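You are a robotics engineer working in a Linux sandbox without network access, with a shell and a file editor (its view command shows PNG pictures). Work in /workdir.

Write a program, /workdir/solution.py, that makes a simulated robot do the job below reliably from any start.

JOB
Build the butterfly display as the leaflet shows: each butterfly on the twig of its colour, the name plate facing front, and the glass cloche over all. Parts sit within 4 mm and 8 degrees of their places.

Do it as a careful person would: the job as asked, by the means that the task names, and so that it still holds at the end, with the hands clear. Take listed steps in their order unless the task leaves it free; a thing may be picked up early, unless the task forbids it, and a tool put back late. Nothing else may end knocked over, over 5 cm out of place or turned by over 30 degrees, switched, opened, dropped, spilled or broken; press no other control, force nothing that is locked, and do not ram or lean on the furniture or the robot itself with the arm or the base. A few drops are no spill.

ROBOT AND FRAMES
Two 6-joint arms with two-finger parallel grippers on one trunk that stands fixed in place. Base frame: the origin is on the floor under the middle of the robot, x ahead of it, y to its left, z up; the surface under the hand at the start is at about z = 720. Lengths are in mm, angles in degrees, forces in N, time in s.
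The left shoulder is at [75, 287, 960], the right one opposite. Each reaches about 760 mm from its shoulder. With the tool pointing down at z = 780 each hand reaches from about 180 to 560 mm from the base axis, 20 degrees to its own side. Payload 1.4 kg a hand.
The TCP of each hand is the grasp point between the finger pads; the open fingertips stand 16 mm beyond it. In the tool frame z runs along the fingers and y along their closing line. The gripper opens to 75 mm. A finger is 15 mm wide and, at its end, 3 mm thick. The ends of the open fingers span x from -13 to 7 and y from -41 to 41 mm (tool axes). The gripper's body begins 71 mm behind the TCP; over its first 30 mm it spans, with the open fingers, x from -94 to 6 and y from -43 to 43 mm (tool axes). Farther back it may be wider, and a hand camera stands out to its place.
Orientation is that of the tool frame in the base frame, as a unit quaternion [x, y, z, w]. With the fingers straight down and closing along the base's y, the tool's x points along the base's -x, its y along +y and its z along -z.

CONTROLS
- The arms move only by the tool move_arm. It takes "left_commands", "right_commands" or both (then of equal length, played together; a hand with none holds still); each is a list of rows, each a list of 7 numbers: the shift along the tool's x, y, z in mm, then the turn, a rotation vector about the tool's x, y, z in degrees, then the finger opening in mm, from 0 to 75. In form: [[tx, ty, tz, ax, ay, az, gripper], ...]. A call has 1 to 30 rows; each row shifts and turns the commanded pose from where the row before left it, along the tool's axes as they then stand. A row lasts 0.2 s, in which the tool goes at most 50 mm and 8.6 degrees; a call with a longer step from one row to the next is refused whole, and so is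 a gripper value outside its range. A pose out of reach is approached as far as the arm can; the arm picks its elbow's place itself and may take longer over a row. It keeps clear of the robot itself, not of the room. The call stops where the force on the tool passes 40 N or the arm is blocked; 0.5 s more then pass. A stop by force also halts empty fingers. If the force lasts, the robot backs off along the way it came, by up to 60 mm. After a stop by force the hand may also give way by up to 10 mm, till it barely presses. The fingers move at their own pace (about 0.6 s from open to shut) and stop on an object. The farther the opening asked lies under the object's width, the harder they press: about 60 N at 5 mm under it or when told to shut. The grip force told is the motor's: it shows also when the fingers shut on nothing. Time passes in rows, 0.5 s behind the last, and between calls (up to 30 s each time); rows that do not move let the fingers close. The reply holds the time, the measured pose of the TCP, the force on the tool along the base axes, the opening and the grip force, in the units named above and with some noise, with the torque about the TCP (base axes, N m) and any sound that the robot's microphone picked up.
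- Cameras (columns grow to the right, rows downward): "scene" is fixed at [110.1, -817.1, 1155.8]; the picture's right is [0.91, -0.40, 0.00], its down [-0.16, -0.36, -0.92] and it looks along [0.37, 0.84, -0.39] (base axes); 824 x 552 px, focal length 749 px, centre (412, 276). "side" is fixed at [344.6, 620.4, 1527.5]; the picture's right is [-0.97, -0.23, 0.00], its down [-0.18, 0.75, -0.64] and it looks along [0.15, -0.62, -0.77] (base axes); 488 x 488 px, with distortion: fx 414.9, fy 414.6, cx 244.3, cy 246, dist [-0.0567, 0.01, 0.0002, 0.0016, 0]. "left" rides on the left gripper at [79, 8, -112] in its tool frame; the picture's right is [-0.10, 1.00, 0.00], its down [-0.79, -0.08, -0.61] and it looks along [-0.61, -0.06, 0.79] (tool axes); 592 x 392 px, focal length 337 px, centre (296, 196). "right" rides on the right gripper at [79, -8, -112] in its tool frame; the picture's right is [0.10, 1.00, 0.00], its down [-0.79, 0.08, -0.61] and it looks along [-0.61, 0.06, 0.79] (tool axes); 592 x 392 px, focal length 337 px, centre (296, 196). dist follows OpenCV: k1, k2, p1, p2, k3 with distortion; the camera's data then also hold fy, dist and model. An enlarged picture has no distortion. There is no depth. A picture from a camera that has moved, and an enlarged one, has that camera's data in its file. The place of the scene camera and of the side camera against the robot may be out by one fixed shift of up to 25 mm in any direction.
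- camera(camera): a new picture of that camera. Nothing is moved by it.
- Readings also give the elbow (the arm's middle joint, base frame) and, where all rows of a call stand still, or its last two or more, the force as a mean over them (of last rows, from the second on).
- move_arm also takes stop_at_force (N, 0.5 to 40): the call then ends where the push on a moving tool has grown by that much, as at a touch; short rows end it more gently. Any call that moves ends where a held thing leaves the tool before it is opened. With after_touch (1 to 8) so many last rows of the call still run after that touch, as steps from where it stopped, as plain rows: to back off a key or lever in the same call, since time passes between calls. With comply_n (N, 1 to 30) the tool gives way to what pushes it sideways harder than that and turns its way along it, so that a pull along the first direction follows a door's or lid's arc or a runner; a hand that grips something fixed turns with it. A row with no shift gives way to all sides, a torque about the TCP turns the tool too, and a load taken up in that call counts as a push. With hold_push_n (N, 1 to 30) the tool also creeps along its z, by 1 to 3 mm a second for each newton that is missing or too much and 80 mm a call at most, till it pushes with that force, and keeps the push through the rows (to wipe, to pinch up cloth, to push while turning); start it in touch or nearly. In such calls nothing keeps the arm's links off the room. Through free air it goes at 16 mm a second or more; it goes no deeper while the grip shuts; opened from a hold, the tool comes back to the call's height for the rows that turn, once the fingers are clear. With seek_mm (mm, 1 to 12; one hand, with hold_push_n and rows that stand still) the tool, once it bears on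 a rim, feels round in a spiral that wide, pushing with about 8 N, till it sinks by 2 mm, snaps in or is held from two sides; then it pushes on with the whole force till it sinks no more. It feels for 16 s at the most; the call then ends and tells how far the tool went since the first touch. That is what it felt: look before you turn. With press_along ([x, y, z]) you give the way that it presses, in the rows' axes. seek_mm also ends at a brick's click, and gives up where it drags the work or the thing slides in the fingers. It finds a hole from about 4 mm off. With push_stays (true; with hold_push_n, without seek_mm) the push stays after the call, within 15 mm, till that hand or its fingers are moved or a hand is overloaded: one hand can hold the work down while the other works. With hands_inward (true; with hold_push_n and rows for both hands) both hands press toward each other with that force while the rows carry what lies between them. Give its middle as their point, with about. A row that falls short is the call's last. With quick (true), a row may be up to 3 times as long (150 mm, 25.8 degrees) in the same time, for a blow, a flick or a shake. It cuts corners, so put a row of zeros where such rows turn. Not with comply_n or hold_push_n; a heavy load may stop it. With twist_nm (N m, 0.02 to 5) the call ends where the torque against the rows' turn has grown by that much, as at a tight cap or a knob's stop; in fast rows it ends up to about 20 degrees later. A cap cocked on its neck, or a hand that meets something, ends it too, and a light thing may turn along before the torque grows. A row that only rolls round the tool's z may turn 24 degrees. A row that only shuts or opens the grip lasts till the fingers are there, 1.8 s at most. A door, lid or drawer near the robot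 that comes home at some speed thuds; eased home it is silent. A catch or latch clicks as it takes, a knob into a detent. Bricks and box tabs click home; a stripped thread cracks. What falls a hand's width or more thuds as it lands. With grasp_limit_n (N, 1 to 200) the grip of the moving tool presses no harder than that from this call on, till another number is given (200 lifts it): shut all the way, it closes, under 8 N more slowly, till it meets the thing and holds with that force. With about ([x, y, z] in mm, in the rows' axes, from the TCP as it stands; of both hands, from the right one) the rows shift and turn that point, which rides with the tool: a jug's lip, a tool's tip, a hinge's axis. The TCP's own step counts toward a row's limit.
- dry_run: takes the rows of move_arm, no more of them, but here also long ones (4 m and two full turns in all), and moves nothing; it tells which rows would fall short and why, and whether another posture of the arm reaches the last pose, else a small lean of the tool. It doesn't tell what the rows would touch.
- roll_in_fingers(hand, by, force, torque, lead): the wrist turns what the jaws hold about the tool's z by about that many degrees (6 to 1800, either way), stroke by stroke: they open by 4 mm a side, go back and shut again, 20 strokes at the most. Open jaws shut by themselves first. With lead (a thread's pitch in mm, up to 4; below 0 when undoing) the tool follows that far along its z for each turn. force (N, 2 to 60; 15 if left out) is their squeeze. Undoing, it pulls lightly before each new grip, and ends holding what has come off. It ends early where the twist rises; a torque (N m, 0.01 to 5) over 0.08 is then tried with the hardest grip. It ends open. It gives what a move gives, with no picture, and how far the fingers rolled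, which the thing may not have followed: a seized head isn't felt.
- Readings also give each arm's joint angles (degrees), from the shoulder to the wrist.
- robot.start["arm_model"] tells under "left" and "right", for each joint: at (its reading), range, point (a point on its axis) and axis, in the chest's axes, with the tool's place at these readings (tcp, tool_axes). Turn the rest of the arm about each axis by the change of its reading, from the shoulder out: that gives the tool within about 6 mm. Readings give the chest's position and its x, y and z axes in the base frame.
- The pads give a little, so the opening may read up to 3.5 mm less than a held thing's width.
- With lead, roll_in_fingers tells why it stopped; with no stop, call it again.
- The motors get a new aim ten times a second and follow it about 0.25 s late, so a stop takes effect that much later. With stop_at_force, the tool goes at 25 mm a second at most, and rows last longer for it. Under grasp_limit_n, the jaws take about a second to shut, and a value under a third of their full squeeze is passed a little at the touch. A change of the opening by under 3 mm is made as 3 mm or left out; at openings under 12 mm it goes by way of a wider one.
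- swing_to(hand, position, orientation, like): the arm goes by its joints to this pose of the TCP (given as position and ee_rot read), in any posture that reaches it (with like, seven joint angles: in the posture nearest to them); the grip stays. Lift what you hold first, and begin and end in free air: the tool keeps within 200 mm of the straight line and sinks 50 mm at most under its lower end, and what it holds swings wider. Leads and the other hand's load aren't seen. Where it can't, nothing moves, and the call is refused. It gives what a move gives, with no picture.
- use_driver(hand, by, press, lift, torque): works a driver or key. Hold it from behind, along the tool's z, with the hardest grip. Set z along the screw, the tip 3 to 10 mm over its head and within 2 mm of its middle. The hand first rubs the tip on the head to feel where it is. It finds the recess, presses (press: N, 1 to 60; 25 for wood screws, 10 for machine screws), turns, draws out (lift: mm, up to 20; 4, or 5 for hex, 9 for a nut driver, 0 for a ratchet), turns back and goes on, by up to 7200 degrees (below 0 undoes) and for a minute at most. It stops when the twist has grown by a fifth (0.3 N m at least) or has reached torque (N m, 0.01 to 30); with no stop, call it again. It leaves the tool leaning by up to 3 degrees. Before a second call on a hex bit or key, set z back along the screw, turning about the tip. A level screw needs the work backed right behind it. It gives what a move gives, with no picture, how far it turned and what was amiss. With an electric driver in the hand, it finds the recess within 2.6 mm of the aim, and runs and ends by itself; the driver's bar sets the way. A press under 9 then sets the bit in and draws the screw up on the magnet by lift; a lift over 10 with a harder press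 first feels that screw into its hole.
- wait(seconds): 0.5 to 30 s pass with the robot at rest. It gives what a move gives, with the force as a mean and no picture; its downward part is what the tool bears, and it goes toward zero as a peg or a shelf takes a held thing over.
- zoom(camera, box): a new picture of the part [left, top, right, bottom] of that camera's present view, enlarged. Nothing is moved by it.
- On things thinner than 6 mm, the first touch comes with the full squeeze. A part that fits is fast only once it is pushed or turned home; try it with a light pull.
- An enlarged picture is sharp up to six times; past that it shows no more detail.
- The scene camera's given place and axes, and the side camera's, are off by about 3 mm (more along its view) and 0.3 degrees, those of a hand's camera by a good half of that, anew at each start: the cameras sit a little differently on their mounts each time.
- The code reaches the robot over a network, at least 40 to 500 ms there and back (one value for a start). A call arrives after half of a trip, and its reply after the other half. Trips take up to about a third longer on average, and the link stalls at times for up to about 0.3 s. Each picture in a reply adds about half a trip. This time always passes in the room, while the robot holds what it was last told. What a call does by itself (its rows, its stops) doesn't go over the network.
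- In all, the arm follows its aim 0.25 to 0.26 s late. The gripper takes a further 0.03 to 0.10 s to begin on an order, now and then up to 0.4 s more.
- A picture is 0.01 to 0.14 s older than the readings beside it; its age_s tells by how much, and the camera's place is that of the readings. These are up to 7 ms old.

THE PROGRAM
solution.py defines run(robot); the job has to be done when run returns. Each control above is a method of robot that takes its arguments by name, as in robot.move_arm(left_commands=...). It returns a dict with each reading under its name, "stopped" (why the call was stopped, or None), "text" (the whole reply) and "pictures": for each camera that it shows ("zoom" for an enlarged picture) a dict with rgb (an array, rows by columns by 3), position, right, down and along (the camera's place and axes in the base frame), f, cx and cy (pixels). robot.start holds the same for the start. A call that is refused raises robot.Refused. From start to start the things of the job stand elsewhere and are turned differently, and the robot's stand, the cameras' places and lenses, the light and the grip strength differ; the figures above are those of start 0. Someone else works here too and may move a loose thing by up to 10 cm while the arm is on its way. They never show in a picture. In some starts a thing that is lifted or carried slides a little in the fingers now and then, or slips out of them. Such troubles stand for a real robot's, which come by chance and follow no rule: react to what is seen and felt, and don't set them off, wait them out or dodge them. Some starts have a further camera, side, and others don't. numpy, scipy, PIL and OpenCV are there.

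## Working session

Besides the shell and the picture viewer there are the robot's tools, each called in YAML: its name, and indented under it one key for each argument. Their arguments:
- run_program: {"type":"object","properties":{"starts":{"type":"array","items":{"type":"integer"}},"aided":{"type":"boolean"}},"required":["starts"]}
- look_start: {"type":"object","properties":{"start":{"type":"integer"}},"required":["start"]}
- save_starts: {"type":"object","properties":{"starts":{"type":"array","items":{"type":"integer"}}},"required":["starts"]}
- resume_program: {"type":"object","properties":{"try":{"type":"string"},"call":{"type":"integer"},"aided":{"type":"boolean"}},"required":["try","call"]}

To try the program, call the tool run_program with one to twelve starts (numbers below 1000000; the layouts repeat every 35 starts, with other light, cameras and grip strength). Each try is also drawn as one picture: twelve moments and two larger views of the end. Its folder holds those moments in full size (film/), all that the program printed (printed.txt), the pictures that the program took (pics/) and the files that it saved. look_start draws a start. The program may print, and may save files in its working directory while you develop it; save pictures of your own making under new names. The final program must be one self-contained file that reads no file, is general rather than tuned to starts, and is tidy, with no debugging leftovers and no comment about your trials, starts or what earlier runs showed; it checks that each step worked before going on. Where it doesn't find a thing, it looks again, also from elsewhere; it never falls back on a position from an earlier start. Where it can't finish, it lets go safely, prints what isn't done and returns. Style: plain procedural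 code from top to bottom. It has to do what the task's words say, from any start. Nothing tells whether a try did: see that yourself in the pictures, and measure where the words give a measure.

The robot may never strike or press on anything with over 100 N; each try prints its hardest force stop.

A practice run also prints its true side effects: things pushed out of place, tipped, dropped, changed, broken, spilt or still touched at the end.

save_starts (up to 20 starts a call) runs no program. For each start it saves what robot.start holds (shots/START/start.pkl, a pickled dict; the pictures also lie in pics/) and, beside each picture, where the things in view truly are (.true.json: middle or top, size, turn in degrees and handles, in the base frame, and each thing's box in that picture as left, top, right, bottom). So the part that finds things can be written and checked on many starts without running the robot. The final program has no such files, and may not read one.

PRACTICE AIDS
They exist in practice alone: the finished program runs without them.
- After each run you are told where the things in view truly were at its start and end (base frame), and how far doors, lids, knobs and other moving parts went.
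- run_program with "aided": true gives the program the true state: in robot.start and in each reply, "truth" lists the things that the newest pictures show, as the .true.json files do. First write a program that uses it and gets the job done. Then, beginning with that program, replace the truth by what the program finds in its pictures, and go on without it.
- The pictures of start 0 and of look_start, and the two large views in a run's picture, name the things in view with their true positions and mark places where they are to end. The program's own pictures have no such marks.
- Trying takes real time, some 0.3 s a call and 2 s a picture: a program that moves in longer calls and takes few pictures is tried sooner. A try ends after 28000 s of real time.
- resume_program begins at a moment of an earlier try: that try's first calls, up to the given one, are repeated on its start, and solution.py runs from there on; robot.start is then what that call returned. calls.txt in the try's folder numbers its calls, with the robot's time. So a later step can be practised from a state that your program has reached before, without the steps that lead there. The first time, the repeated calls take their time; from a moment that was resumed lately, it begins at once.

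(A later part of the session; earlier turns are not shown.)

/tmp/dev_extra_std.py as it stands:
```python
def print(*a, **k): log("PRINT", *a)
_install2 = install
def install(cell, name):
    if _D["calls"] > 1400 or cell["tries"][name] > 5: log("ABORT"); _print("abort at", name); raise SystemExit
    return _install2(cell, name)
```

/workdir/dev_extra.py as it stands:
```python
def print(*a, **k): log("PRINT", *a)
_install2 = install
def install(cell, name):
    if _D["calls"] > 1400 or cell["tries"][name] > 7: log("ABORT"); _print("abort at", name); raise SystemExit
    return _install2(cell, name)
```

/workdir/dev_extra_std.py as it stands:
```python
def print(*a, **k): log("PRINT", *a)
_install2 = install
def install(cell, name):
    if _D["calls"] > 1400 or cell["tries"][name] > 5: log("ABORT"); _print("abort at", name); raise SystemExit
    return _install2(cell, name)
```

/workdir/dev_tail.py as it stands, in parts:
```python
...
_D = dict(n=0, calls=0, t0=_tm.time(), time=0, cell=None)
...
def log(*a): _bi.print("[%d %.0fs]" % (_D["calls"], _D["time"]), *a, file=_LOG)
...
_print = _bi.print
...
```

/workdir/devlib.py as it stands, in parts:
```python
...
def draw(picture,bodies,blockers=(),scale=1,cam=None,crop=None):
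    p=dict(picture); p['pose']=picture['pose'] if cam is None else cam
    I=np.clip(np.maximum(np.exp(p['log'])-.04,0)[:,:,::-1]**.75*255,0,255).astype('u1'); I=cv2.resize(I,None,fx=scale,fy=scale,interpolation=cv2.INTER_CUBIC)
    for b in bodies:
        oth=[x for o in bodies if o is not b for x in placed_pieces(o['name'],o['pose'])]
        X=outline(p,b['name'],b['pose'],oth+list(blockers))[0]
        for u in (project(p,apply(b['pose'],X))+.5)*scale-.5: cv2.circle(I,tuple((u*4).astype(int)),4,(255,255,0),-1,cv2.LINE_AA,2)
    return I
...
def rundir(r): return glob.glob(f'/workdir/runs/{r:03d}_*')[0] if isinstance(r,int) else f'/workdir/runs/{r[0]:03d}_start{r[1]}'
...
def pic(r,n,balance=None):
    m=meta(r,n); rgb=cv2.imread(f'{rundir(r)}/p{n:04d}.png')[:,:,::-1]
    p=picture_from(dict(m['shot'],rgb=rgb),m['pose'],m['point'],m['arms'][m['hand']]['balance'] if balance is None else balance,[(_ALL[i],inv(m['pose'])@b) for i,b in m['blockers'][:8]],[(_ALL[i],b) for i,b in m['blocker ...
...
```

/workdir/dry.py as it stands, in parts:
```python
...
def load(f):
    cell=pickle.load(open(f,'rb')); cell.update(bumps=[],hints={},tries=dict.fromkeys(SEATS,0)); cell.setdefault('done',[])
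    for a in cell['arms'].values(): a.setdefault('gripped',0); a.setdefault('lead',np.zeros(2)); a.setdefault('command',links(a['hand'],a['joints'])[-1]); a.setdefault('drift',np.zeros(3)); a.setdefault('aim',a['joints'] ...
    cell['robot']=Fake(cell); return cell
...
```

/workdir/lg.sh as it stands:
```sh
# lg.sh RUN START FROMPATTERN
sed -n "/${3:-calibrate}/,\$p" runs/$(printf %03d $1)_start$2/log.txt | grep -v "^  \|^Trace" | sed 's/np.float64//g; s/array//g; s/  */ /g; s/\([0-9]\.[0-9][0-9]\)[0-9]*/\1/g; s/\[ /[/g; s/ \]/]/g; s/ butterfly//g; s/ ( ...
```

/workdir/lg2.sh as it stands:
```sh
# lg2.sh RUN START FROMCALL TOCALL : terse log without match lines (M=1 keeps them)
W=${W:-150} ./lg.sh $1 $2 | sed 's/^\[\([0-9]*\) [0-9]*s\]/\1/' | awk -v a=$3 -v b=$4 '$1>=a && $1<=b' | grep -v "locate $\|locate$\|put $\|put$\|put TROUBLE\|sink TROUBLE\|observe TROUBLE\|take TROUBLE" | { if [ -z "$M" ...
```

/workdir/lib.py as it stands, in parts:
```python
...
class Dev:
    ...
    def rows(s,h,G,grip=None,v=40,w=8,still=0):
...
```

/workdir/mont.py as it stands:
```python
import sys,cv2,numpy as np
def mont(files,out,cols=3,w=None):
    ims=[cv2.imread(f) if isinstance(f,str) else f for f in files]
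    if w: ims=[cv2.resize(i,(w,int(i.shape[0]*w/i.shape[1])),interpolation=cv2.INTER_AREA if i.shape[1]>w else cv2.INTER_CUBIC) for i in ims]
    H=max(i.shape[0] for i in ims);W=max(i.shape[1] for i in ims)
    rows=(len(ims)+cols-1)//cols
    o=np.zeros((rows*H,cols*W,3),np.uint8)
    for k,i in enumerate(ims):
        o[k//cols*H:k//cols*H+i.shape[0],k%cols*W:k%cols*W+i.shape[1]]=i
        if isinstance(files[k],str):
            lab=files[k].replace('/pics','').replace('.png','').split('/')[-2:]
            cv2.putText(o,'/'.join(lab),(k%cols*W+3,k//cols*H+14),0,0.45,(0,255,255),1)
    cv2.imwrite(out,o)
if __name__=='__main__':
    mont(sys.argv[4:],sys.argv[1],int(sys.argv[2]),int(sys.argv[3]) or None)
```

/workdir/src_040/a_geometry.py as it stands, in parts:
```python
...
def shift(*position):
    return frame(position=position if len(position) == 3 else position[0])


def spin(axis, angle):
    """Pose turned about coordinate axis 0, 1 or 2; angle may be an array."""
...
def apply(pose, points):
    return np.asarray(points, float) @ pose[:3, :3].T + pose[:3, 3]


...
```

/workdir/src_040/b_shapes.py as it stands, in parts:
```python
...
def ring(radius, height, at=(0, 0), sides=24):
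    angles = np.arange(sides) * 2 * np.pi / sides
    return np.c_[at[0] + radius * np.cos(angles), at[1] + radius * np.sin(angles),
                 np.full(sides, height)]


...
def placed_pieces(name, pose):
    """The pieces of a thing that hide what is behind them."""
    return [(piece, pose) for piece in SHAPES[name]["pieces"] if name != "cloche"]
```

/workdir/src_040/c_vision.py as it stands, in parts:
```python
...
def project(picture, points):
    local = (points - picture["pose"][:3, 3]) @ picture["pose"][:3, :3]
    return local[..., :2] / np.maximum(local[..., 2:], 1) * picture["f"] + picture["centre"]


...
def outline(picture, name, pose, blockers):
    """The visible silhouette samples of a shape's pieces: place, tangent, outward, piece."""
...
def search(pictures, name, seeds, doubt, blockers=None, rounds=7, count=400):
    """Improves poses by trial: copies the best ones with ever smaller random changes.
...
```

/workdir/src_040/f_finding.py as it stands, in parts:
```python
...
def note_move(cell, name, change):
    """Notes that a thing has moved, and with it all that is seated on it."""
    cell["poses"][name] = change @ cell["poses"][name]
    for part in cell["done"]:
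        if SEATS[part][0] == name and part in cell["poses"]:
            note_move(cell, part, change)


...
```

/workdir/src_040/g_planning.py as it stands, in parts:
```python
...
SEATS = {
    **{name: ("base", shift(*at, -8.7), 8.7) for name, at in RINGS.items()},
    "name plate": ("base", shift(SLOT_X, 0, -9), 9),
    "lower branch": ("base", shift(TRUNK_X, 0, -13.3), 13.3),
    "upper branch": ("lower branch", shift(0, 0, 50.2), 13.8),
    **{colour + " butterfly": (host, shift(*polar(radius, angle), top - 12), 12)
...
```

```bash
cd /workdir && sed -n 95,345p src/c_vision.py
```

```text
    """For each pixel, from 0 to 255, how well it matches a colour; the latest maps are kept."""
    maps = picture["maps"]
    if (colour, blur) in maps:
        image = maps.pop((colour, blur))
    elif blur:
        image = cv2.blur(colour_map(picture, colour), (2 * blur + 1, 2 * blur + 1))
    elif colour == "rim":
        image = np.uint8(255 * rim_lines(picture))
    else:
        hue, saturation, value = cv2.split(cv2.cvtColor(without_glare(picture, colour), cv2.COLOR_RGB2HSV))
        middle, width, pale, deep, dark, bright = COLOURS[colour]
        misses = [(np.abs(wrap(hue - middle)) - width) / (0.5 * width), (pale - saturation) / 0.08,
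                  (saturation - deep) / 0.08, (dark - value) / 0.07,
                  np.minimum((np.minimum(value, 1) - bright) / 0.12, 0.55 if colour in SUNLIT else 1)]
        image = np.clip(1 - np.max(misses, axis=0), 0, 1)
        image = np.uint8(255 * (mottled(picture, image) if colour == "scales" else image))
    if len(maps) > 18:
        del maps[next(iter(maps))]
    maps[colour, blur] = image
    return image


def likeness(picture, colour, pixels, blur=0):
    """From 0 to 1, how well the picture matches a colour at these pixels."""
    return sample(colour_map(picture, colour, blur), pixels) / 255


def patch_likeness(picture, colour, points, size):
    """From 0 to 1, how well the picture matches a colour over squares, size mm across, round these points."""
    sums = cv2.integral(colour_map(picture, colour), sdepth=cv2.CV_64F)
    halves = size / 2 * picture["f"] / norm(points - picture["pose"][:3, 3])
    signs = np.array([(1, 1), (-1, -1), (1, -1), (-1, 1)])
    corners = sample(sums, project(picture, points) + 0.5 + signs[:, None] * halves[:, None])
    return signs.prod(axis=1) @ corners / (255 * 4 * halves ** 2)


def hidden(eye, points, blockers):
    """Which points cannot be seen from the eye because of (piece, pose) blockers."""
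    blocked = np.zeros(len(points), bool)
    balls = np.array([pose @ piece["middle"] for piece, pose in blockers]).reshape(-1, 4)[:, :3] - eye
    sizes = np.array([piece["size"] for piece, _ in blockers])
    along = unit(points - eye) @ balls.T
    crossed = (norm(balls) ** 2 - along ** 2 < sizes ** 2) & (along - sizes < norm(points - eye)[:, None])
    for index in np.flatnonzero(crossed.any(axis=0)):
        (piece, pose), near = blockers[index], np.flatnonzero(crossed[:, index] & ~blocked)
        normals = piece["planes"][:, :3] @ pose[:3, :3].T
        offsets = piece["planes"][:, 3] + 0.25 - normals @ pose[:3, 3]
        start, end = points[near] @ normals.T + offsets, normals @ eye + offsets
        share = start / (start - end + 1e-9)
        enters = np.where(start > 0, np.where(end > 0, 2, share), 0).max(axis=1)
        leaves = np.where((start <= 0) & (end > 0), share, 1).min(axis=1)
        blocked[near] = enters < leaves
    return blocked


def unseen(picture, points, blockers):
    """Which points lie behind the blockers or the robot's hands in a picture."""
    fingers = [(piece, picture["pose"] @ place) for piece, place in picture["fingers"]]
    return hidden(picture["pose"][:3, 3], points, [*blockers, *fingers, *picture["other_arm"]])


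def outline(picture, name, pose, blockers):
    """The visible silhouette samples of a shape's pieces: place, tangent, outward, piece."""
    model, eye = SHAPES[name], picture["pose"][:3, 3]
    edges, owners = model["edges"], model["edges_owner"]
    view = apply(inv(pose), eye) - edges[:, :3]
    first, second = np.sum(edges[:, 6:9] * view, axis=1), np.sum(edges[:, 9:] * view, axis=1)
    edge_on = (model["colours"][owners] == "wing") & (np.abs(unit(view)[:, 0]) < 0.035)
    keep = np.flatnonzero((first * second < 0) & np.isfinite(model["rough"][owners]) & ~edge_on)
    keep = keep[inside(picture, project(picture, apply(pose, edges[keep, :3])))]
    keep = keep[~unseen(picture, apply(pose, edges[keep, :3]), placed_pieces(name, pose) + blockers)]
    outward = edges[keep, 6:9] * np.abs(second[keep, None]) + edges[keep, 9:] * np.abs(first[keep, None])
    return edges[keep, :3], edges[keep, 3:6], unit(outward), owners[keep]


def find_edges(picture, points, tangents, outward, colours, reach):
    """Searches across each silhouette sample, reach mm each way, for the edge in the picture.

    Gives the normals of the planes through the eye and those edges, and their strengths.
    """
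    eye, pixels = picture["pose"][:3, 3], project(picture, points)
    across = np.cross(tangents, points - eye)
    across = unit(across * np.sign(np.sum(across * outward, axis=1))[:, None])
    normals = unit(project(picture, points + 0.05 * across) - pixels)
    spans = np.clip(reach * picture["f"] / norm(points - eye), 2, 40)[:, None]
    steps = np.arange(-int(spans.max()) - 4, int(spans.max()) + 5)
    line = pixels[:, None] + steps[:, None] * normals[:, None]
    profile = sample(picture["log"], line)
    change = profile[:, 4:-2] - profile[:, 2:-4]
    grey = change.mean(axis=2)
    contrast = np.hypot(grey, 1.5 * norm(change - grey[..., None]))
    strength = np.zeros_like(contrast)
    for colour in set(colours):
        rows = colours == colour
        if colour == "hole":
            contrast[rows] = np.maximum(grey[rows], 0)
            match = 1.0
        elif colour == "rim":
            contrast[rows] = likeness(picture, colour, line[rows], 1)[:, 3:-3] / 3
            match = 1.0
        elif colour == "knob":
            contrast[rows] = 2 * np.maximum(change[rows, :, 0] - change[rows, :, 1], 0)
            match = 1.0
        elif colour == "scales":
            like = likeness(picture, colour, line[rows], int(picture["scale"] / 2) + 1)
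            contrast[rows] = np.maximum(like[:, :-6] - like[:, 6:], 0) ** 2
            match = 1.0
        else:
            like = likeness(picture, colour, line[rows])
            like = np.maximum(like, 0.4 * likeness(picture, "sheen", line[rows])) if colour == "black" else like
            match = (0.2 + 0.8 * np.maximum(like[:, :-6], like[:, 1:-5])) * (1 - 0.6 * like[:, 6:])
        strength[rows] = match * contrast[rows] / (contrast[rows] + 0.15)
    before, at, after = contrast[:, :-2], contrast[:, 1:-1], contrast[:, 2:]
    strength = strength[:, 1:-1] * ((at >= before) & (at > after))
    strength *= np.abs(steps[4:-4]) <= spans
    best = np.arange(len(points)), (strength * (1 - 0.4 * (steps[4:-4] / spans) ** 2)).argmax(axis=1)
    fine = (before - after)[best] / np.minimum(2 * (before - 2 * at + after)[best], -1e-6)
    found = pixels + (steps[4:-4][best[1]] + np.clip(fine, -0.5, 0.5))[:, None] * normals
    planes = unit(np.cross(rays(picture, found), tangents))
    return planes, strength[best] * inside(picture, found)


def moved(pose, step, centre):
    """The pose shifted and turned about a centre; step holds mm and degrees, table axes."""
    rotation = turn(step[..., 3:])
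    return frame(rotation, centre - (rotation @ centre[..., None])[..., 0] + step[..., :3]) @ pose


def fit_edges(pictures, name, pose, doubt, blockers=(), reaches=NEAR, slack=(0.7, 0.12)):
    """Fits a thing's pose within its doubt, and the cameras' within their slack, to the edges seen.

    Doubt and slack are in mm and degrees. Gives the pose, the share of its outline
    that was found, the pictures with their new camera poses and the information matrix.
    """
    model, views = SHAPES[name], [dict(picture) for picture in pictures]
    prior = np.concatenate([np.repeat(each, 6 // len(each)) for each in [doubt] + [slack] * len(views)]) ** -2.0
    total = np.zeros(len(prior))
    for index, reach in enumerate(reaches):
        if index % 2 == 0:
            outlines = [outline(view, name, pose, list(blockers)) for view in views]
        found = {}
        for k, (view, (points, tangents, outward, owners)) in enumerate(zip(views, outlines), 1):
            if len(points) > 3:
                planes, strength = find_edges(view, apply(pose, points), tangents @ pose[:3, :3].T,
                                              outward @ pose[:3, :3].T, model["colours"][owners],
                                              reach + model["rough"][owners])
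                found[k] = points, planes @ view["pose"][:3, :3], strength, owners
        for _ in range(3):
            centres = [apply(pose, model["middle"])] + [view["pose"][:3, 3] for view in views]
            matrix, vector, (good, count) = np.diag(prior), prior * total, np.zeros((2, len(views)))
            for k, (points, planes, strength, owners) in found.items():
                points, planes = apply(pose, points), planes @ views[k - 1]["pose"][:3, :3].T
                misses = np.sum(planes * (points - centres[k]), axis=1)
                grain = 0.2 + model["rough"][owners] + 0.5 * norm(centres[0] - centres[k]) / views[k - 1]["f"]
                weights = strength / (1 + (misses / np.maximum(0.3 * reach, 0.6 * grain)) ** 2) / grain ** 2
                slopes = np.zeros((len(points), len(prior)))
                for mover, sign in ((0, 1), (k, -1)):
                    slopes[:, 6 * mover:6 * mover + 6] = sign * np.c_[
                        planes, np.radians(np.cross(points - centres[mover], planes))]
                matrix, vector = matrix + slopes.T * weights @ slopes, vector + slopes.T @ (weights * misses)
                good[k - 1], count[k - 1] = np.sum((strength > 0.15) & (np.abs(misses) < 1.5 * grain)), len(points)
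            steps = -np.linalg.solve(matrix, vector).reshape(-1, 6)
            total += steps.ravel()
            pose = moved(pose, steps[0], centres[0])
            for view, step, centre in zip(views, steps[1:], centres[1:]):
                view["pose"] = moved(view["pose"], step, centre)
    return dict(pose=pose, pictures=views, information=matrix, support=good.sum() / (count.sum() + 10),
                found=good, sought=count)


RANDOM = np.random.default_rng(0)
UNTELLING = (None, "hole", "pin", "twig", "wing", "knob")
FAINT = ("stem", "wood", "olive", "black")


def telling_spots(name):
    """Skin samples, about as many of each piece with a telling colour: place, normal, weight.

    An ornament also has spots round its body, which count against that colour.
    """
    model, chosen = SHAPES[name], []
    for index, piece in enumerate(model["pieces"]):
        if piece["colour"] not in UNTELLING:
            own = RANDOM.permutation(np.flatnonzero(model["skin_owner"] == index))
            chosen += list(own[:100 if index == 0 else 25 if piece["colour"] in FAINT else 50])
    spots, colours = np.c_[model["skin"][chosen], np.ones(len(chosen))], model["colours"][model["skin_owner"][chosen]]
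    halo = spots[:100 * (name in RINGS)] * (1, 1, 1, 1, 1, 1, -1)
    halo[:, :3] += 2.5 * halo[:, 3:6]
    return np.r_[spots, halo], np.r_[colours, colours[:len(halo)]]


SPOTS = {name: telling_spots(name) for name in SHAPES}
SPOTS["cloche"] = np.c_[ring(81.75, 0.5, sides=150), np.tile((0, 0, 1, 1), (150, 1))], np.full(150, "rim")


def spots_in_sight(picture, name, pose, blockers):
    """The spots that are in sight, and some beside the outline that count against a colour."""
    (spots, colours), eye = SPOTS[name], picture["pose"][:3, 3]
    seen = ~unseen(picture, apply(pose, spots[:, :3]), placed_pieces(name, pose) + blockers) & (spots[:, 6] > 0)
    points, _, outward, owners = outline(picture, name, pose, blockers)
    shades, view = SHAPES[name]["colours"][owners], unit(apply(inv(pose), eye) - points)
    outward = unit(outward - view * np.sum(outward * view, axis=1)[:, None])
    halo = RANDOM.permutation(np.flatnonzero(~np.isin(shades, [*UNTELLING[1:], "rim"])))[:seen.sum() // 3]
    return (np.r_[spots[seen], np.c_[points + 2 * outward, outward, -np.ones(len(view))][halo]],
            np.r_[colours[seen], shades[halo]])


def colour_tallies(pictures, spot_sets, poses, blur):
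    """For each colour and pose, how many spots agree with the pictures and how many are seen."""
    tallies, axes = {}, np.swapaxes(poses[:, :3, :3], 1, 2)
    for picture, (spots, colours) in zip(pictures, spot_sets):
        points = spots[:, :3] @ axes + poses[:, None, :3, 3]
        view, pixels = picture["pose"][:3, 3] - points, project(picture, points)
        facing = np.einsum("...i,...i", unit(view), spots[:, 3:6] @ axes)
        facing = np.where(spots[:, 6] > 0, 3 * facing, 2 - 5 * np.abs(facing))
        weights = spots[:, 6] * np.clip(facing, 0, 1) * inside(picture, pixels)
        size = int(blur * picture["f"] / norm(picture["pose"][:3, 3] - poses[0, :3, 3]))
        for colour in set(colours):
            rows = colours == colour
            agreed = likeness(picture, colour, pixels[:, rows], size) * weights[:, rows]
            counts = np.array([agreed, np.maximum(weights[:, rows], 0)]).sum(axis=2)
            tallies[colour] = tallies.get(colour, 0) + counts
    return tallies


def colour_scores(pictures, spot_sets, poses, blur):
    """For each pose, up to 1, how well the colours in the pictures agree with the spots."""
    agreed, seen = sum(colour_tallies(pictures, spot_sets, poses, blur).values(), np.zeros((2, len(poses))))
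    return agreed / (seen + 8)


def search(pictures, name, seeds, doubt, blockers=None, rounds=7, count=400):
    """Improves poses by trial: copies the best ones with ever smaller random changes.

    doubt gives the first changes in mm and degrees. With blockers the seeds lie
    close together, and only what is in sight at the first counts. Gives pose and score.
    """
    spot_sets = [SPOTS[name] if blockers is None else spots_in_sight(picture, name, seeds[0], blockers)
                 for picture in pictures]
    poses, spread = np.asarray(seeds), np.repeat(doubt, 6 // len(doubt))
    middle = np.r_[SHAPES[name]["middle"], 1]
    for index in range(rounds + 1):
        scores = colour_scores(pictures, spot_sets, poses, 2.0 if index < 4 else 0.7)
        if blockers is not None:
            strays = np.c_[((poses - seeds[0]) @ middle)[:, :3], turn_of(poses @ inv(seeds[0]))]
            scores -= 0.006 * norm(strays / spread) ** 2
        best = poses[np.argsort(-scores)[:count // 16]]
        parents = best[RANDOM.integers(len(best), size=count)]
        steps = RANDOM.normal(size=(count, 6)) * spread * 0.7 ** index
        poses = np.concatenate([best, moved(parents, steps, (parents @ middle)[:, :3])])
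    return best[0], scores.max()
```

```bash
cd /workdir && export OMP_NUM_THREADS=1 && python3 - <<'E'
import glob,re,collections,numpy as np
d=collections.defaultdict(list)
for f in sorted(glob.glob('runs/*/log.txt')):
    run=f.split('/')[1]
    if int(run[:3])<33: continue
    name=None; obs=[]
    for l in open(f):
        m=re.search(r'\] plan (.*?) merit',l)
        if m: name=m[1]; obs=[]; stop='STOP' in l
        m=re.search(r'observe off \[(.*?)\]',l)
        if m: obs.append(np.array(m[1].split(),float))
        if '] sink' in l and 'TROUBLE' not in l and not stop and 'butterfly' in name:
            o=[x for x in obs if x[2]<10]
            d[name].append((run,o[0]))
for n,v in d.items():
    a=np.array([x[1] for x in v]); print(n,len(a),a.mean(0).round(2),a.std(0).round(2))
print([(r,o[:3].tolist()) for r,o in d['orange butterfly'] if '228' in r or '151' in r or '123' in r or '88' in r])
E
cat > hole.py <<'E'
# hole.py RUN START fit... : host outline, held outline, hole and pin tip enlarged
from devlib import *
r=(int(sys.argv[1]),int(sys.argv[2])); L=pickle.load(open(rundir(r)+'/log.pkl','rb')); rows=[]
for k in map(int,sys.argv[3:]):
    call,ns,bodies,cams=L['fits'][k]; _,_,hb,hc=L['fits'][k-1]; row=[]
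    name=bodies[0]['name']; seat=hb[0]['pose']@SEATS[name][1]; top=apply(seat,(0,0,SEATS[name][2]))
    for n,cam,hcam in zip(ns,cams,hc):
        p=pic(r,n); S=6
        I=draw(p,[],(),S); c=((project(dict(p,pose=hcam),top[None])[0]+.5)*S-.5)
        J=draw(p,hb,placed_pieces(name,bodies[0]['pose']),S,hcam)
        for u in (project(dict(p,pose=hcam),apply(seat,ring(2.4,SEATS[name][2])))+.5)*S-.5: cv2.circle(J,tuple(u.astype(int)),1,(0,255,0),-1)
        q=dict(p,pose=cam)
        for u in (project(q,apply(bodies[0]['pose'],outline(q,name,bodies[0]['pose'],[])[0]))+.5)*S-.5: cv2.circle(J,tuple(u.astype(int)),1,(255,0,255),-1)
        for u in (project(q,apply(bodies[0]['pose'],ring(1.3,0)))+.5)*S-.5: cv2.circle(J,tuple(u.astype(int)),1,(0,0,255),-1)
        for K in (I,J): row.append(cv2.getRectSubPix((255*(K/255.)**.6).astype('u1'),(390,700),(float(c[0]),float(c[1])+110)))
    rows.append(np.hstack(row))
cv2.imwrite('v/a.png',np.vstack(rows))
E
python3 hole.py 43 228 186 192
```

```text
blue butterfly 41 [ 0.33 -0.28  5.81 -0.49 -0.46 -0.25] [0.55 0.55 1.47 0.89 0.53 0.59]
white butterfly 41 [-0.14 -0.47  5.93 -0.34  0.31 -0.25] [0.53 0.48 1.5  0.8  0.63 0.61]
green butterfly 40 [-0.18 -0.14  5.92 -0.32  0.11  0.21] [0.58 0.45 1.73 0.52 0.62 0.57]
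orange butterfly 41 [-0.14  0.05  5.58  0.45 -0.32  0.2 ] [0.65 0.83 1.94 1.43 1.4  0.54]
pink butterfly 38 [-0.11 -0.14  6.33 -0.2   0.02 -0.05] [0.56 0.65 1.35 0.97 0.69 0.83]
yellow butterfly 40 [ 0.16 -0.18  5.71 -0.22  0.03 -0.34] [0.47 0.71 1.41 1.12 0.66 0.67]
purple butterfly 38 [-0.14 -0.58  5.5  -0.59  0.09 -0.  ] [0.58 0.53 1.34 0.86 0.78 0.29]
teal butterfly 38 [ 0.09 -0.4   5.63 -0.21  0.05 -0.08] [0.53 0.44 1.4  0.58 0.71 0.62]
red butterfly 38 [ 0.04 -0.37  5.78 -0.03 -0.19  0.21] [0.55 0.46 1.07 0.74 0.7  0.44]
[('034_start88', [1.5, 0.1, 6.9]), ('034_start88', [1.1, -0.6, 6.8]), ('035_start123', [-0.6, -0.5, 5.9]), ('036_start151', [-0.2, 0.0, 6.7]), ('042_start151', [0.2, 0.2, 7.9]), ('042_start188', [0.2, -1.7, 7.2]), ('043_start228', [-0.0, 0.0, 4.7]), ('043_start228', [0.9, -0.4, 7.9])]
```

View /workdir/v/a.png

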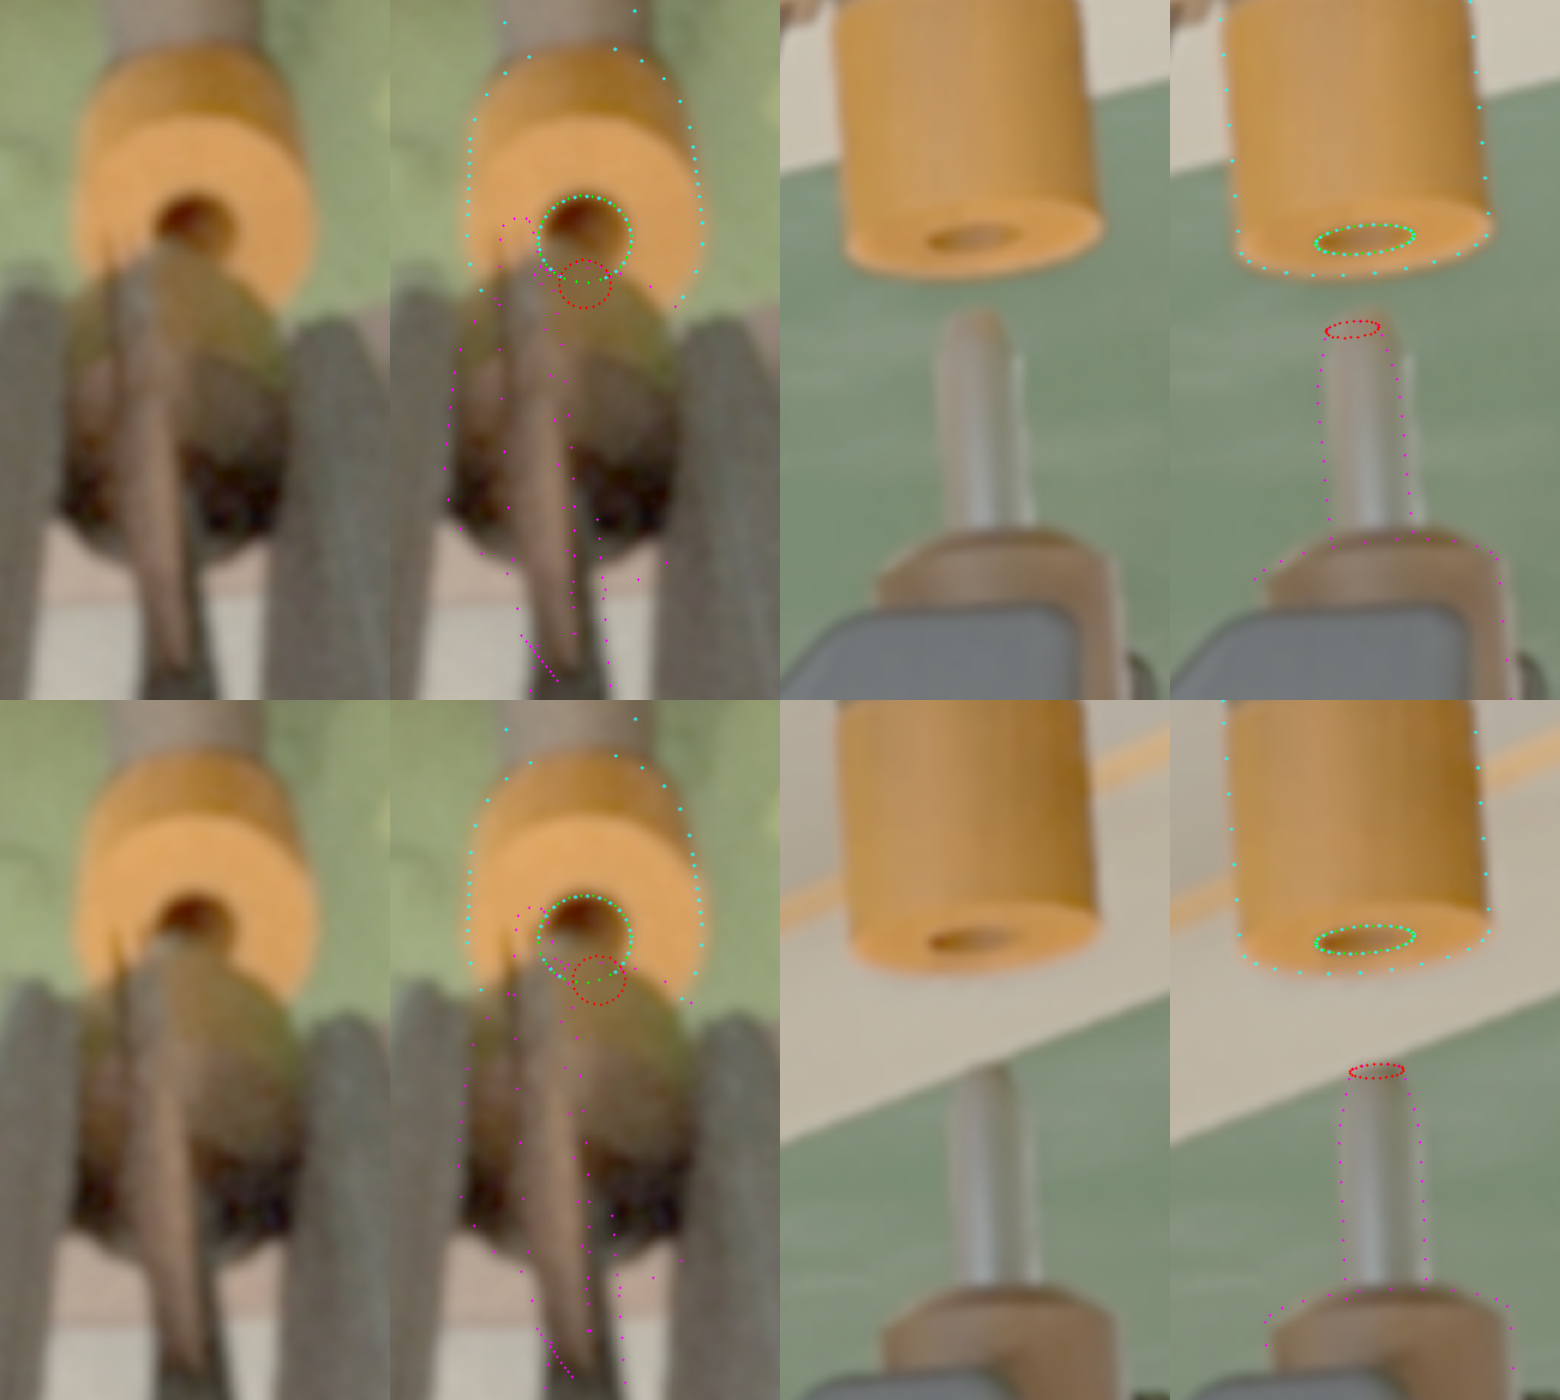

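```bash
cd /workdir && for f in runs/*/log.txt; do r=$(echo $f | cut -d/ -f2); case $r in 032*) continue;; esac; t=$(grep -m1 -E "thud|no longer where|not seen where" $f | cut -c1-90); [ -n "$t" ] && echo "$r $t"; done | tail -42
```

```text
014_start0 [208 327s] take TROUBLE it is no longer where it was
016_start9 [211 338s]    ! left None ['heard: thud']
017_start18 [250 404s] take TROUBLE it is no longer where it was
017_start7 [584 1022s]    ! right None ['heard: thud']
020_start15 [255 405s]    ! left None ['heard: thud']
020_start18 [783 942s] observe TROUBLE the lower branch is not seen where it was
020_start2 [597 635s] observe TROUBLE the lower branch is not seen where it was
021_start18 [1055 1650s] take TROUBLE it is no longer where it was
025_start22 [130 228s] take TROUBLE it is no longer where it was
026_start37 [892 1594s] observe TROUBLE the base is not seen where it was
026_start53 [925 1202s] take TROUBLE it is no longer where it was
027_start41 [132 264s] take TROUBLE it is no longer where it was
027_start45 [215 344s] take TROUBLE it is no longer where it was
030_start41 [1041 1783s]    ! left stopped in row 21 (left hand): the held thing left the tool; the co
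034_start74 [546 780s] observe TROUBLE the lower branch is not seen where it was
035_start115 [180 295s]    ! left None ['heard: thud, thud']
042_start176 [855 1577s] take TROUBLE it is no longer where it was
043_start194 [132 243s]    ! left None ['heard: thud']
043_start269 [154 312s]    ! left None ['heard: thud']
```

```bash
cd /workdir && cut -c1-170 runs/022_start0/log.txt | head -30; echo; W=150 ./lg2.sh 43 194 118 134; echo; W=150 ./lg2.sh 43 269 140 156; ls -d runs/*start0 runs/*start70
```

```text
119 #13 base s0.94 tilt 0.0 yaw 0.0
119 is_seated fir cone True [-0.3 0.5 0. 0.8 -0.2 -0.1]
119 ===== snail
125 is_seated snail False [-30.3 364.5 -27.9 0. -0. 168.3]
129 plan snail merit -1 left [-2 -2 17] y-140 p50
132 ! left None ['heard: thud']
134 PRINT snail: it is no longer where it was
134 ===== snail

143 #16 base s0.87 tilt 0.0 yaw 0.0
143 is_seated fir cone True [-0.3 1. -0.3 1.6 -0.4 10.3]
143 ===== snail
149 is_seated snail False [-114.1 329.6 -26.9 0. 0. -115.5]
153 plan snail merit -2 left [2 0 17] y10 p30
154 ! left None ['heard: thud']
155 PRINT snail: it is no longer where it was
155 ===== snail
runs/002_start0
runs/004_start0
runs/005_start0
runs/006_start0
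runs/007_start0
runs/008_start0
runs/009_start0
runs/013_start0
runs/014_start0
runs/015_start0
runs/016_start0
runs/017_start0
runs/020_start0
runs/021_start0
runs/022_start0
runs/023_start0
runs/024_start0
runs/034_start70cut: runs/022_start0/log.txt: No such file or directory
```

```bash
cd /workdir && ls runs/022_start0 | grep -v "^p0" | head; head -c 600 runs/022_start0/printed.txt; wc -l runs/022_start0/calls.txt; tail -3 runs/022_start0/calls.txt | cut -c1-200; tail -40 runs/022_start0/solution.py | cut -c1-160; for r in 016_start9 020_start15 025_start14 035_start115 027_start41; do echo == $r; grep -B6 -m1 -E "thud|no longer where" runs/$r/log.txt | cut -c1-110; done
```

```text
calls.txt
film
film.png
out.pkl
pics
printed.txt
solution.py
['stopped', 'text', 'every row is in reach', 'pictures']
147 runs/022_start0/calls.txt
145 193.8 s wait
146 195.0 s wait
147 196.3 s wait
        prepare(cell)
        for step in STEPS:
            due += step
            complete(cell, due)
            if len(step) > 1:
                review(cell)
                complete(cell, due)
    except (Trouble, robot.Refused) as trouble:
        print("Stopped: %s." % trouble)
    for arm in cell["arms"].values():
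        try:
            if arm["holds"]:
                set_down(cell, arm)
            stand_back(cell, arm)
        except (Trouble, robot.Refused) as trouble:
            print("The %s hand is not clear: %s." % (arm["hand"], trouble))
    missing = [name for step in STEPS for name in step if name not in cell["done"]]
    print("Not done: %s." % ", ".join(missing) if missing else "The display is complete.")

import pickle
def run(robot):
    cell = dict(robot=robot, poses={}, hints={}, done=[], arms={hand: new_arm(robot.start, hand) for hand in HANDS})
    for arm in cell["arms"].values():
        follow(cell, arm, [arm["joints"], REST])
    arm = cell["arms"]["right"]; out = []
    r = robot.dry_run(right_commands=[[0,0,0,0,0,0,75]]); print(list(r)[:30])
    fast = "right_position" in r
    def samples(n):
        S = []
        for i in range(n):
            r = robot.dry_run(right_commands=[[0,0,0,0,0,0,75]]) if fast else robot.wait(seconds=0.5)
            S.append([r["time"], *r["right_position"], *joints_for("right", reading_of(r, "right")), *r["right_contact_force"]])
        return np.array(S)
    for q in ([20,64,44,66,19,111],[20,64,44,66,19,0],[20,35,85,60,0,0]):
        follow(cell, arm, [arm["joints"], np.array(q, float)-[0,10,0,0,0,0], np.array(q, float)])
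        out.append((q, None, tool_of(arm)[:3,3]+[0,0,765], samples(14)))
        for d in ([0,0,-4],[1,1,0],[0,-2,3]):
            nudge(cell, arm, shift(*d) @ tool_of(arm), speed=0.17)
            out.append((q, d, tool_of(arm)[:3,3]+[0,0,765], samples(10)))
    pickle.dump(out, open("out.pkl", "wb"))
== 016_start9
[162 269s]   aim -1 [ 0.27  0.12 -0.13] [0.05 0.03 0.03] [-6.2, 5.8, 3.3]
[163 270s]   aim -2 [ 0.78 -0.19  0.19] [-0.04 -0.09  0.1 ] [-1.1, 2.0, 2.5]
[168 273s] match #214 [167, 168] snail [-32.6   0.4  -8.6  -1.   -0.  170.1] d[-0.3  0.2 -0.5 -0.  -0.7 -0. ] 
[168 273s] SEATED snail (np.float64(0.7639858256799482), np.float64(0.785974091043835)) 0.6695398195609148
[168 273s] ===== toadstool
[210 332s] guesses toadstool [0.62 0.46 0.35 0.32 0.22] (array([-62., 307., -17.]), 'tilt 6')
[211 338s]    ! left None ['heard: thud']
== 020_start15
[249 395s] sink [-0.2  0.1 -0.4] (14.5s)
[252 400s] put  (24.8s)
[254 400s] registered #49 [253, 254] base s0.95 yaw 0.0 [0.3 0.4 0.1] [-0.3 -0.5  0.5] (0.1s)
[254 400s] match #50 [253, 254] snail [-33.9  -0.   -8.9   1.4   0.8  41.5] d[ 0.1 -0.  -0.9  1.   1.2  1.5] r
[254 400s] is_seated snail True [ 0.1 -0.  -0.9  1.4  0.8 41.5] (0.0s)
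[254 400s] ===== toadstool
[255 405s]    ! left None ['heard: thud']
== 025_start14
== 035_start115
[169 276s] ===== toadstool
[175 286s] match #45 [171, 173, 175] toadstool [-152.3  298.1  -37.1   -0.1    0.2  -40. ] d[-0.9 -0.9  1.8  0
[175 286s] locate  (9.9s)
[175 286s] is_seated toadstool False [-118.3  255.1  -28.4    0.     0.   -40. ] (0.0s)
[179 291s] match #46 [177, 179] cloche [ 55.9 350.8 -35.6   0.1   0.2  -0. ] d[ 1.7 -0.6 -0.3  0.1  0.2 -0. ] 
[179 291s] plan toadstool merit 1 left [-1  0 30] y10 p-10  (0.3s)
[180 295s]    ! left None ['heard: thud, thud']
== 027_start41
[132 264s] match #22 [132] snail [-148.   317.8  -32.7    0.     0.  -109.6] d[-0.1 -0.1 -0.   0.   0.  -0. ] 
[132 264s] match #23 [132] snail [-151.   316.2  -33.5    0.    -0.  -109.6] d[-0.1 -0.2  0.   0.  -0.  -0. ] 
[132 264s] match #24 [132] snail [-153.7  317.3  -35.5    0.    -0.  -109.6] d[-0.1 -0.  -0.   0.  -0.  -0. ] 
[132 264s] match #25 [132] snail [-154.4  320.3  -37.5    0.    -0.  -109.6] d[-0.   0.2 -0.1 -0.  -0.   0. ] 
[132 264s] match #26 [132] snail [-152.8  323.1  -38.2    0.     0.  -109.6] d[ 0.   0.1 -0.   0.   0.  -0. ] 
[132 264s] match #27 [132] snail [-149.8  324.5  -37.3    0.     0.  -109.6] d[ 0.1 -0.1  0.1  0.  -0.  -0. ] 
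[132 264s] take TROUBLE it is no longer where it was
```

```bash
cd /workdir && grep "=====" runs/043_start254/log.txt | tr '\n' ' ' | cut -c1-700; cp dev_extra.py /tmp/dev_extra_now.py; cmp dev_extra.py dev_extra_std.py; cat > dev_extra_base.py <<'E'
def print(*a, **k): log("PRINT", *a)
_install2 = install
_FAKE = {"snail": shift(45, -30, 0) @ spin(2, 4), "lower branch": shift(-30, 70, 0), "white butterfly": shift(-40, -60, 0) @ spin(2, -6)}
def install(cell, name):
    if _D["calls"] > 1400 or cell["tries"][name] > 7: log("ABORT"); _print("abort at", name); raise SystemExit
    if name in _FAKE: log("FAKE MOVE"); note_move(cell, "base", _FAKE.pop(name))
    return _install2(cell, name)
E
```

```text
[77 112s] ===== fir cone [127 204s] ===== snail [173 279s] ===== toadstool [218 338s] ===== name plate [267 406s] ===== lower branch [312 469s] ===== blue butterfly [350 518s] ===== white butterfly [392 574s] ===== green butterfly [429 619s] ===== orange butterfly [504 724s] ===== upper branch [549 787s] ===== pink butterfly [588 838s] ===== yellow butterfly [629 889s] ===== purple butterfly [664 933s] ===== teal butterfly [706 984s] ===== red butterfly [763 1069s] ===== cloche 
dev_extra.py dev_extra_std.py differ: byte 134, line 4
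```

```bash
cd /workdir && diff dev_extra.py dev_extra_std.py; cp dev_extra.py dev_extra_std.py; cp dev_extra_base.py dev_extra.py; python3 build.py resume 43 254 127 until=green; cp dev_extra_std.py dev_extra.py
```

```text
4c4
<     if _D["calls"] > 1400 or cell["tries"][name] > 7: log("ABORT"); _print("abort at", name); raise SystemExit
---
>     if _D["calls"] > 1400 or cell["tries"][name] > 5: log("ABORT"); _print("abort at", name); raise SystemExit
2497 lines
```

resume_program:
  try: "043_start254"
  call: 127

```text
start 254: the program ran to its end; ended at 660 s after 318 calls; force stops 0; side effects: none; picture: runs/044_start254/film.png
truly, at the start (base frame, mm): round cloche base middle [431.0, -158.0, 747.0], turned -90.0 degrees; lower branch middle [362.0, 32.0, 765.0], turned -90.0 degrees; blue butterfly middle [410.0, -418.0, 763.0], turned -90.0 degrees; orange butterfly middle [485.0, -448.0, 763.0], turned -90.0 degrees; white butterfly middle [335.0, -463.0, 763.0], turned -90.0 degrees; green butterfly middle [485.0, -298.0, 763.0], turned -90.0 degrees; upper branch middle [470.0, 27.0, 764.0], turned -90.0 degrees; yellow butterfly middle [335.0, -538.0, 763.0], turned -90.0 degrees; red butterfly middle [485.0, -373.0, 763.0], turned -90.0 degrees; pink butterfly middle [335.0, -388.0, 763.0], turned -90.0 degrees; teal butterfly middle [410.0, -493.0, 763.0], turned -90.0 degrees; purple butterfly middle [410.0, -343.0, 763.0], turned -90.0 degrees; snail shell middle [340.0, 325.0, 735.0], turned 58.0 degrees; toadstool middle [369.0, 148.0, 750.0], turned -90.0 degrees; fir cone middle [299.0, 275.0, 751.0], turned 70.0 degrees; butterfly name plate middle [291.0, -158.0, 748.0], turned -90.0 degrees
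truly, at the end (base frame, mm): round cloche base middle [431.0, -158.0, 747.0], turned -90.0 degrees; lower branch middle [451.0, -158.0, 784.0], turned -90.0 degrees; blue butterfly middle [436.0, -106.0, 816.0], turned -89.0 degrees; orange butterfly middle [485.0, -448.0, 763.0], turned -90.0 degrees; white butterfly middle [474.0, -132.0, 816.0], turned -91.0 degrees; green butterfly middle [485.0, -298.0, 763.0], turned -90.0 degrees; upper branch middle [470.0, 27.0, 764.0], turned -90.0 degrees; yellow butterfly middle [335.0, -538.0, 763.0], turned -90.0 degrees; red butterfly middle [485.0, -373.0, 763.0], turned -90.0 degrees; pink butterfly middle [335.0, -388.0, 763.0], turned -90.0 degrees; teal butterfly middle [410.0, -493.0, 763.0], turned -90.0 degrees; purple butterfly middle [410.0, -343.0, 763.0], turned -90.0 degrees; snail shell middle [396.0, -158.0, 773.0], turned 128.0 degrees; toadstool middle [397.0, -115.0, 778.0], turned 177.0 degrees; fir cone middle [397.0, -201.0, 779.0], turned 52.0 degrees; butterfly name plate middle [371.0, -158.0, 771.0], turned -90.0 degrees
abort at green butterfly
```

```bash
cd /workdir && grep -hE "FAKE|PRINT|ABORT| ! |STOP|follow_base" runs/044_start254/log.txt | cut -c1-170; sed -n 1,95p src/c_vision.py
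```

```text
[127 0s] FAKE MOVE
[157 261s] PRINT snail: the base is not seen where it was; trying again
[165 274s] follow_base [-0.2  0.5  0.  -0.  -0.   0.1] fit [-0.2  0.5  0.  -0.  -0.   0.1] s0.97 (0.5s)
[294 443s] follow_base [-0.2  0.5  0.  -0.  -0.   0.1] fit [-0.2 -0.6  0.  -0.  -0.   0.1] s0.82 (0.1s)
[294 443s] FAKE MOVE
[322 492s] PRINT lower branch: the base is not seen where it was; trying again
[330 505s] follow_base [ 0.3 -0.3  0.  -0.  -0.   0.7] fit [ 0.3 -0.3  0.  -0.  -0.   0.7] s0.81 (1.1s)
[391 578s] FAKE MOVE
[410 613s] PRINT white butterfly: the lower branch is not seen where it was; trying again
[418 627s] follow_base [-0.4  0.5 -0.  -0.  -0.   0.2] fit [-0.4  0.5 -0.  -0.  -0.   0.2] s0.76 (1.5s)
[445 660s] ABORT
[445 660s] PRINT calls 445 robot time 660 real 663 cpu 45 rss 407


# ------------------------------------------------------------------ vision

# hue, half width of hue, least and most saturation, least and most brightness
COLOURS = {
    "moss": (76, 18, 0.40, 0.85, 0.15, 0.9), "green": (115, 22, 0.45, 1, 0.15, 1),
    "teal": (175, 20, 0.40, 1, 0.12, 1), "blue": (227, 16, 0.50, 1, 0.15, 1),
    "purple": (273, 18, 0.38, 1, 0.12, 1), "pink": (340, 14, 0.25, 0.62, 0.3, 1),
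    "red": (4, 10, 0.64, 1, 0.15, 1), "orange": (25, 7, 0.74, 1, 0.33, 1),
    "yellow": (47, 8, 0.62, 1, 0.25, 1), "gold": (43, 7, 0.57, 0.9, 0.2, 0.85),
    "olive": (42, 10, 0.45, 0.8, 0.12, 0.6), "brown": (24, 5, 0.53, 0.88, 0.08, 0.48),
    "bark": (27, 7, 0.33, 0.62, 0.1, 0.55), "twig": (27, 7, 0.33, 0.62, 0.1, 0.55),
    "wood": (31, 6, 0.38, 0.7, 0.25, 1), "white": (30, 180, 0, 0.17, 0.35, 1),
    "stem": (35, 25, 0.08, 0.42, 0.2, 1), "pin": (30, 180, 0, 0.4, 0.1, 1),
    "shell": (43, 6, 0.62, 0.9, 0.25, 1), "mahogany": (16, 8, 0.4, 0.85, 0.08, 0.6),
    "wing": (30, 180, 0, 0.45, 0, 0.5), "scales": (23, 6, 0.4, 0.9, 0.03, 0.72),
    "black": (30, 180, 0, 1, 0, 0.2), "finger": (30, 180, 0, 0.35, 0, 0.35),
    "sheen": (30, 180, 0, 0.12, 0, 0.6),
}
MOSS_RGB, ROOM_RGB = np.array([0.37, 0.42, 0.215]), np.array([0.39, 0.36, 0.295])
DIMMEST, OVEREXPOSED = 0.04, 245
# how bright a pixel with none to three overexposed channels may truly be; colours that still count when too bright
MOST_GLARE, SUNLIT = (0, 1.4, 2.4, 0), ("brown", "gold")
# how far from the expected outline edges are sought, round by round
NEAR, FAR = (2.5, 1.5, 0.8, 0.6), (8, 6, 4, 2.5, 1.5, 0.8)


def picture_from(shot, pose, point, balance, fingers, other_arm):
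    """A picture with its camera's pose, its pixels per mm at a point, its glare and what blocks its view.

    The fingers' pieces are placed in the camera's frame, the other arm's in the table frame.
    """
    rgb = cv2.GaussianBlur(shot["rgb"].astype(np.float32), (0, 0), 0.8)
    glare = np.nonzero(rgb.max(axis=2) > OVEREXPOSED)
    return dict(log=np.log(rgb * np.float32(balance / 255) + DIMMEST), glare=glare, clipped=rgb[glare] > OVEREXPOSED,
                pose=pose, f=shot["f"], centre=np.array([shot["cx"], shot["cy"]]) - 0.5,
                scale=shot["f"] / norm(point - pose[:3, 3]), fingers=fingers, other_arm=other_arm, maps={})


def project(picture, points):
    local = (points - picture["pose"][:3, 3]) @ picture["pose"][:3, :3]
    return local[..., :2] / np.maximum(local[..., 2:], 1) * picture["f"] + picture["centre"]


def rays(picture, pixels):
    flat = (np.asarray(pixels) - picture["centre"]) / picture["f"]
    return unit(np.c_[flat, np.ones(len(flat))] @ picture["pose"][:3, :3].T)


def inside(picture, pixels, border=2):
    size = np.array(picture["log"].shape[1::-1])
    return ((pixels > border) & (pixels < size - 1 - border)).all(axis=-1)


def sample(image, pixels):
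    """The image's values at an array of rows by columns of pixel positions."""
    return cv2.remap(image, pixels.astype(np.float32), None, cv2.INTER_LINEAR,
                     borderMode=cv2.BORDER_REPLICATE)


def brush(picture, size):
    """A round kernel about size mm across."""
    return cv2.getStructuringElement(cv2.MORPH_ELLIPSE, (int(size * picture["scale"] / 2) * 2 + 3,) * 2)


def rim_lines(picture):
    """Thin lines that are greener than what lies beside them, as the edge of the glass is."""
    green = cv2.GaussianBlur(picture["log"][..., 1] - picture["log"][..., 0], (0, 0), 0.8)
    return np.tanh(np.maximum(cv2.morphologyEx(green, cv2.MORPH_TOPHAT, brush(picture, 7)) - 0.025, 0) / 0.08)


def mottled(picture, image):
    """The broad and mottled patches of an image, with their gaps and their deep shadows filled."""
    shade, size = np.uint8(np.clip(picture["log"][..., 0] * 70 + 230, 0, 255)), len(brush(picture, 4))
    mottle = cv2.blur(np.float32(cv2.absdiff(shade, cv2.medianBlur(shade, size)).clip(0, 6)), (size, size))
    warmth = cv2.blur(picture["log"][..., 0] - picture["log"][..., 2], brush(picture, 1.5).shape)
    shadows = np.clip((90 - np.float32(shade)) / 20, 0, 1) * np.clip(warmth / 0.06 - 1, 0, 1)
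    image = cv2.morphologyEx(np.maximum(image, shadows), cv2.MORPH_CLOSE, brush(picture, 0.6))
    image *= np.clip(mottle - 1.3, 0, 1)
    return cv2.morphologyEx(image, cv2.MORPH_OPEN, brush(picture, 3))


def without_glare(picture, colour):
    """The picture's colours, with overexposed channels raised to what they would be on a thing of this colour."""
    rgb, glare, clipped = np.exp(picture["log"]) - DIMMEST, picture["glare"], picture["clipped"]
    hue, _, pale, deep, _, _ = COLOURS[colour]
    shade = cv2.cvtColor(np.float32([[(hue, (pale + deep) / 2, 1)]]), cv2.COLOR_HSV2RGB)[0, 0]
    light = np.minimum(rgb[glare][:, shade.argmin()] / shade.min(), np.take(MOST_GLARE, clipped.sum(axis=1)))
    rgb[glare] = np.maximum(rgb[glare], clipped * np.outer(light, shade))
    return rgb


def colour_map(picture, colour, blur=0):
    """For each pixel, from 0 to 255, how well it matches a colour; the latest maps are kept."""
```

```bash
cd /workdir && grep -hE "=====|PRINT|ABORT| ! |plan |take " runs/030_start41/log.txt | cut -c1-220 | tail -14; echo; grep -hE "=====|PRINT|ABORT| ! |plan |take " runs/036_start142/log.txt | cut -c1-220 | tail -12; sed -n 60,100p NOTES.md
```

```text
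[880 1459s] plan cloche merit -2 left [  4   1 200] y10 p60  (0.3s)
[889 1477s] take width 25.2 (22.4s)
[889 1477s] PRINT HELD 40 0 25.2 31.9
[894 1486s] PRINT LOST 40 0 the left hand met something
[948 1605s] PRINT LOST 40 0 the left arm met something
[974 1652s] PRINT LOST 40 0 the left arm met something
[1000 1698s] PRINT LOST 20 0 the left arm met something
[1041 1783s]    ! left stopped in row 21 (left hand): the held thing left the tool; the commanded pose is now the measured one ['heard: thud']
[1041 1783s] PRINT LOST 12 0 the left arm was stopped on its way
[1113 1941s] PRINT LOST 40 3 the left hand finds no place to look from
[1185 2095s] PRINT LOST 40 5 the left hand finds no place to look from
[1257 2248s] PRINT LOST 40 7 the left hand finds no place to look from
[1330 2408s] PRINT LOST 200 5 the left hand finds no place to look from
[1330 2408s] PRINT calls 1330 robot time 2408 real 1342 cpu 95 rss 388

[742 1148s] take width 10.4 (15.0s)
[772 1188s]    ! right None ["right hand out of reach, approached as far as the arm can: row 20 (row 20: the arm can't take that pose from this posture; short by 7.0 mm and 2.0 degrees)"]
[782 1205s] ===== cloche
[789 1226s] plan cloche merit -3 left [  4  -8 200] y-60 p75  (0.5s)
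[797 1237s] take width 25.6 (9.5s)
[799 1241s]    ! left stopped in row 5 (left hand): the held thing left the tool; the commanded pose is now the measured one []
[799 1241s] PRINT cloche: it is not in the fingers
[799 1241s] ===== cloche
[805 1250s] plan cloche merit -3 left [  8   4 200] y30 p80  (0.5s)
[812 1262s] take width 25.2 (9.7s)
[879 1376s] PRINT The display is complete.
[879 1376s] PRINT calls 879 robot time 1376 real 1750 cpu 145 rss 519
```

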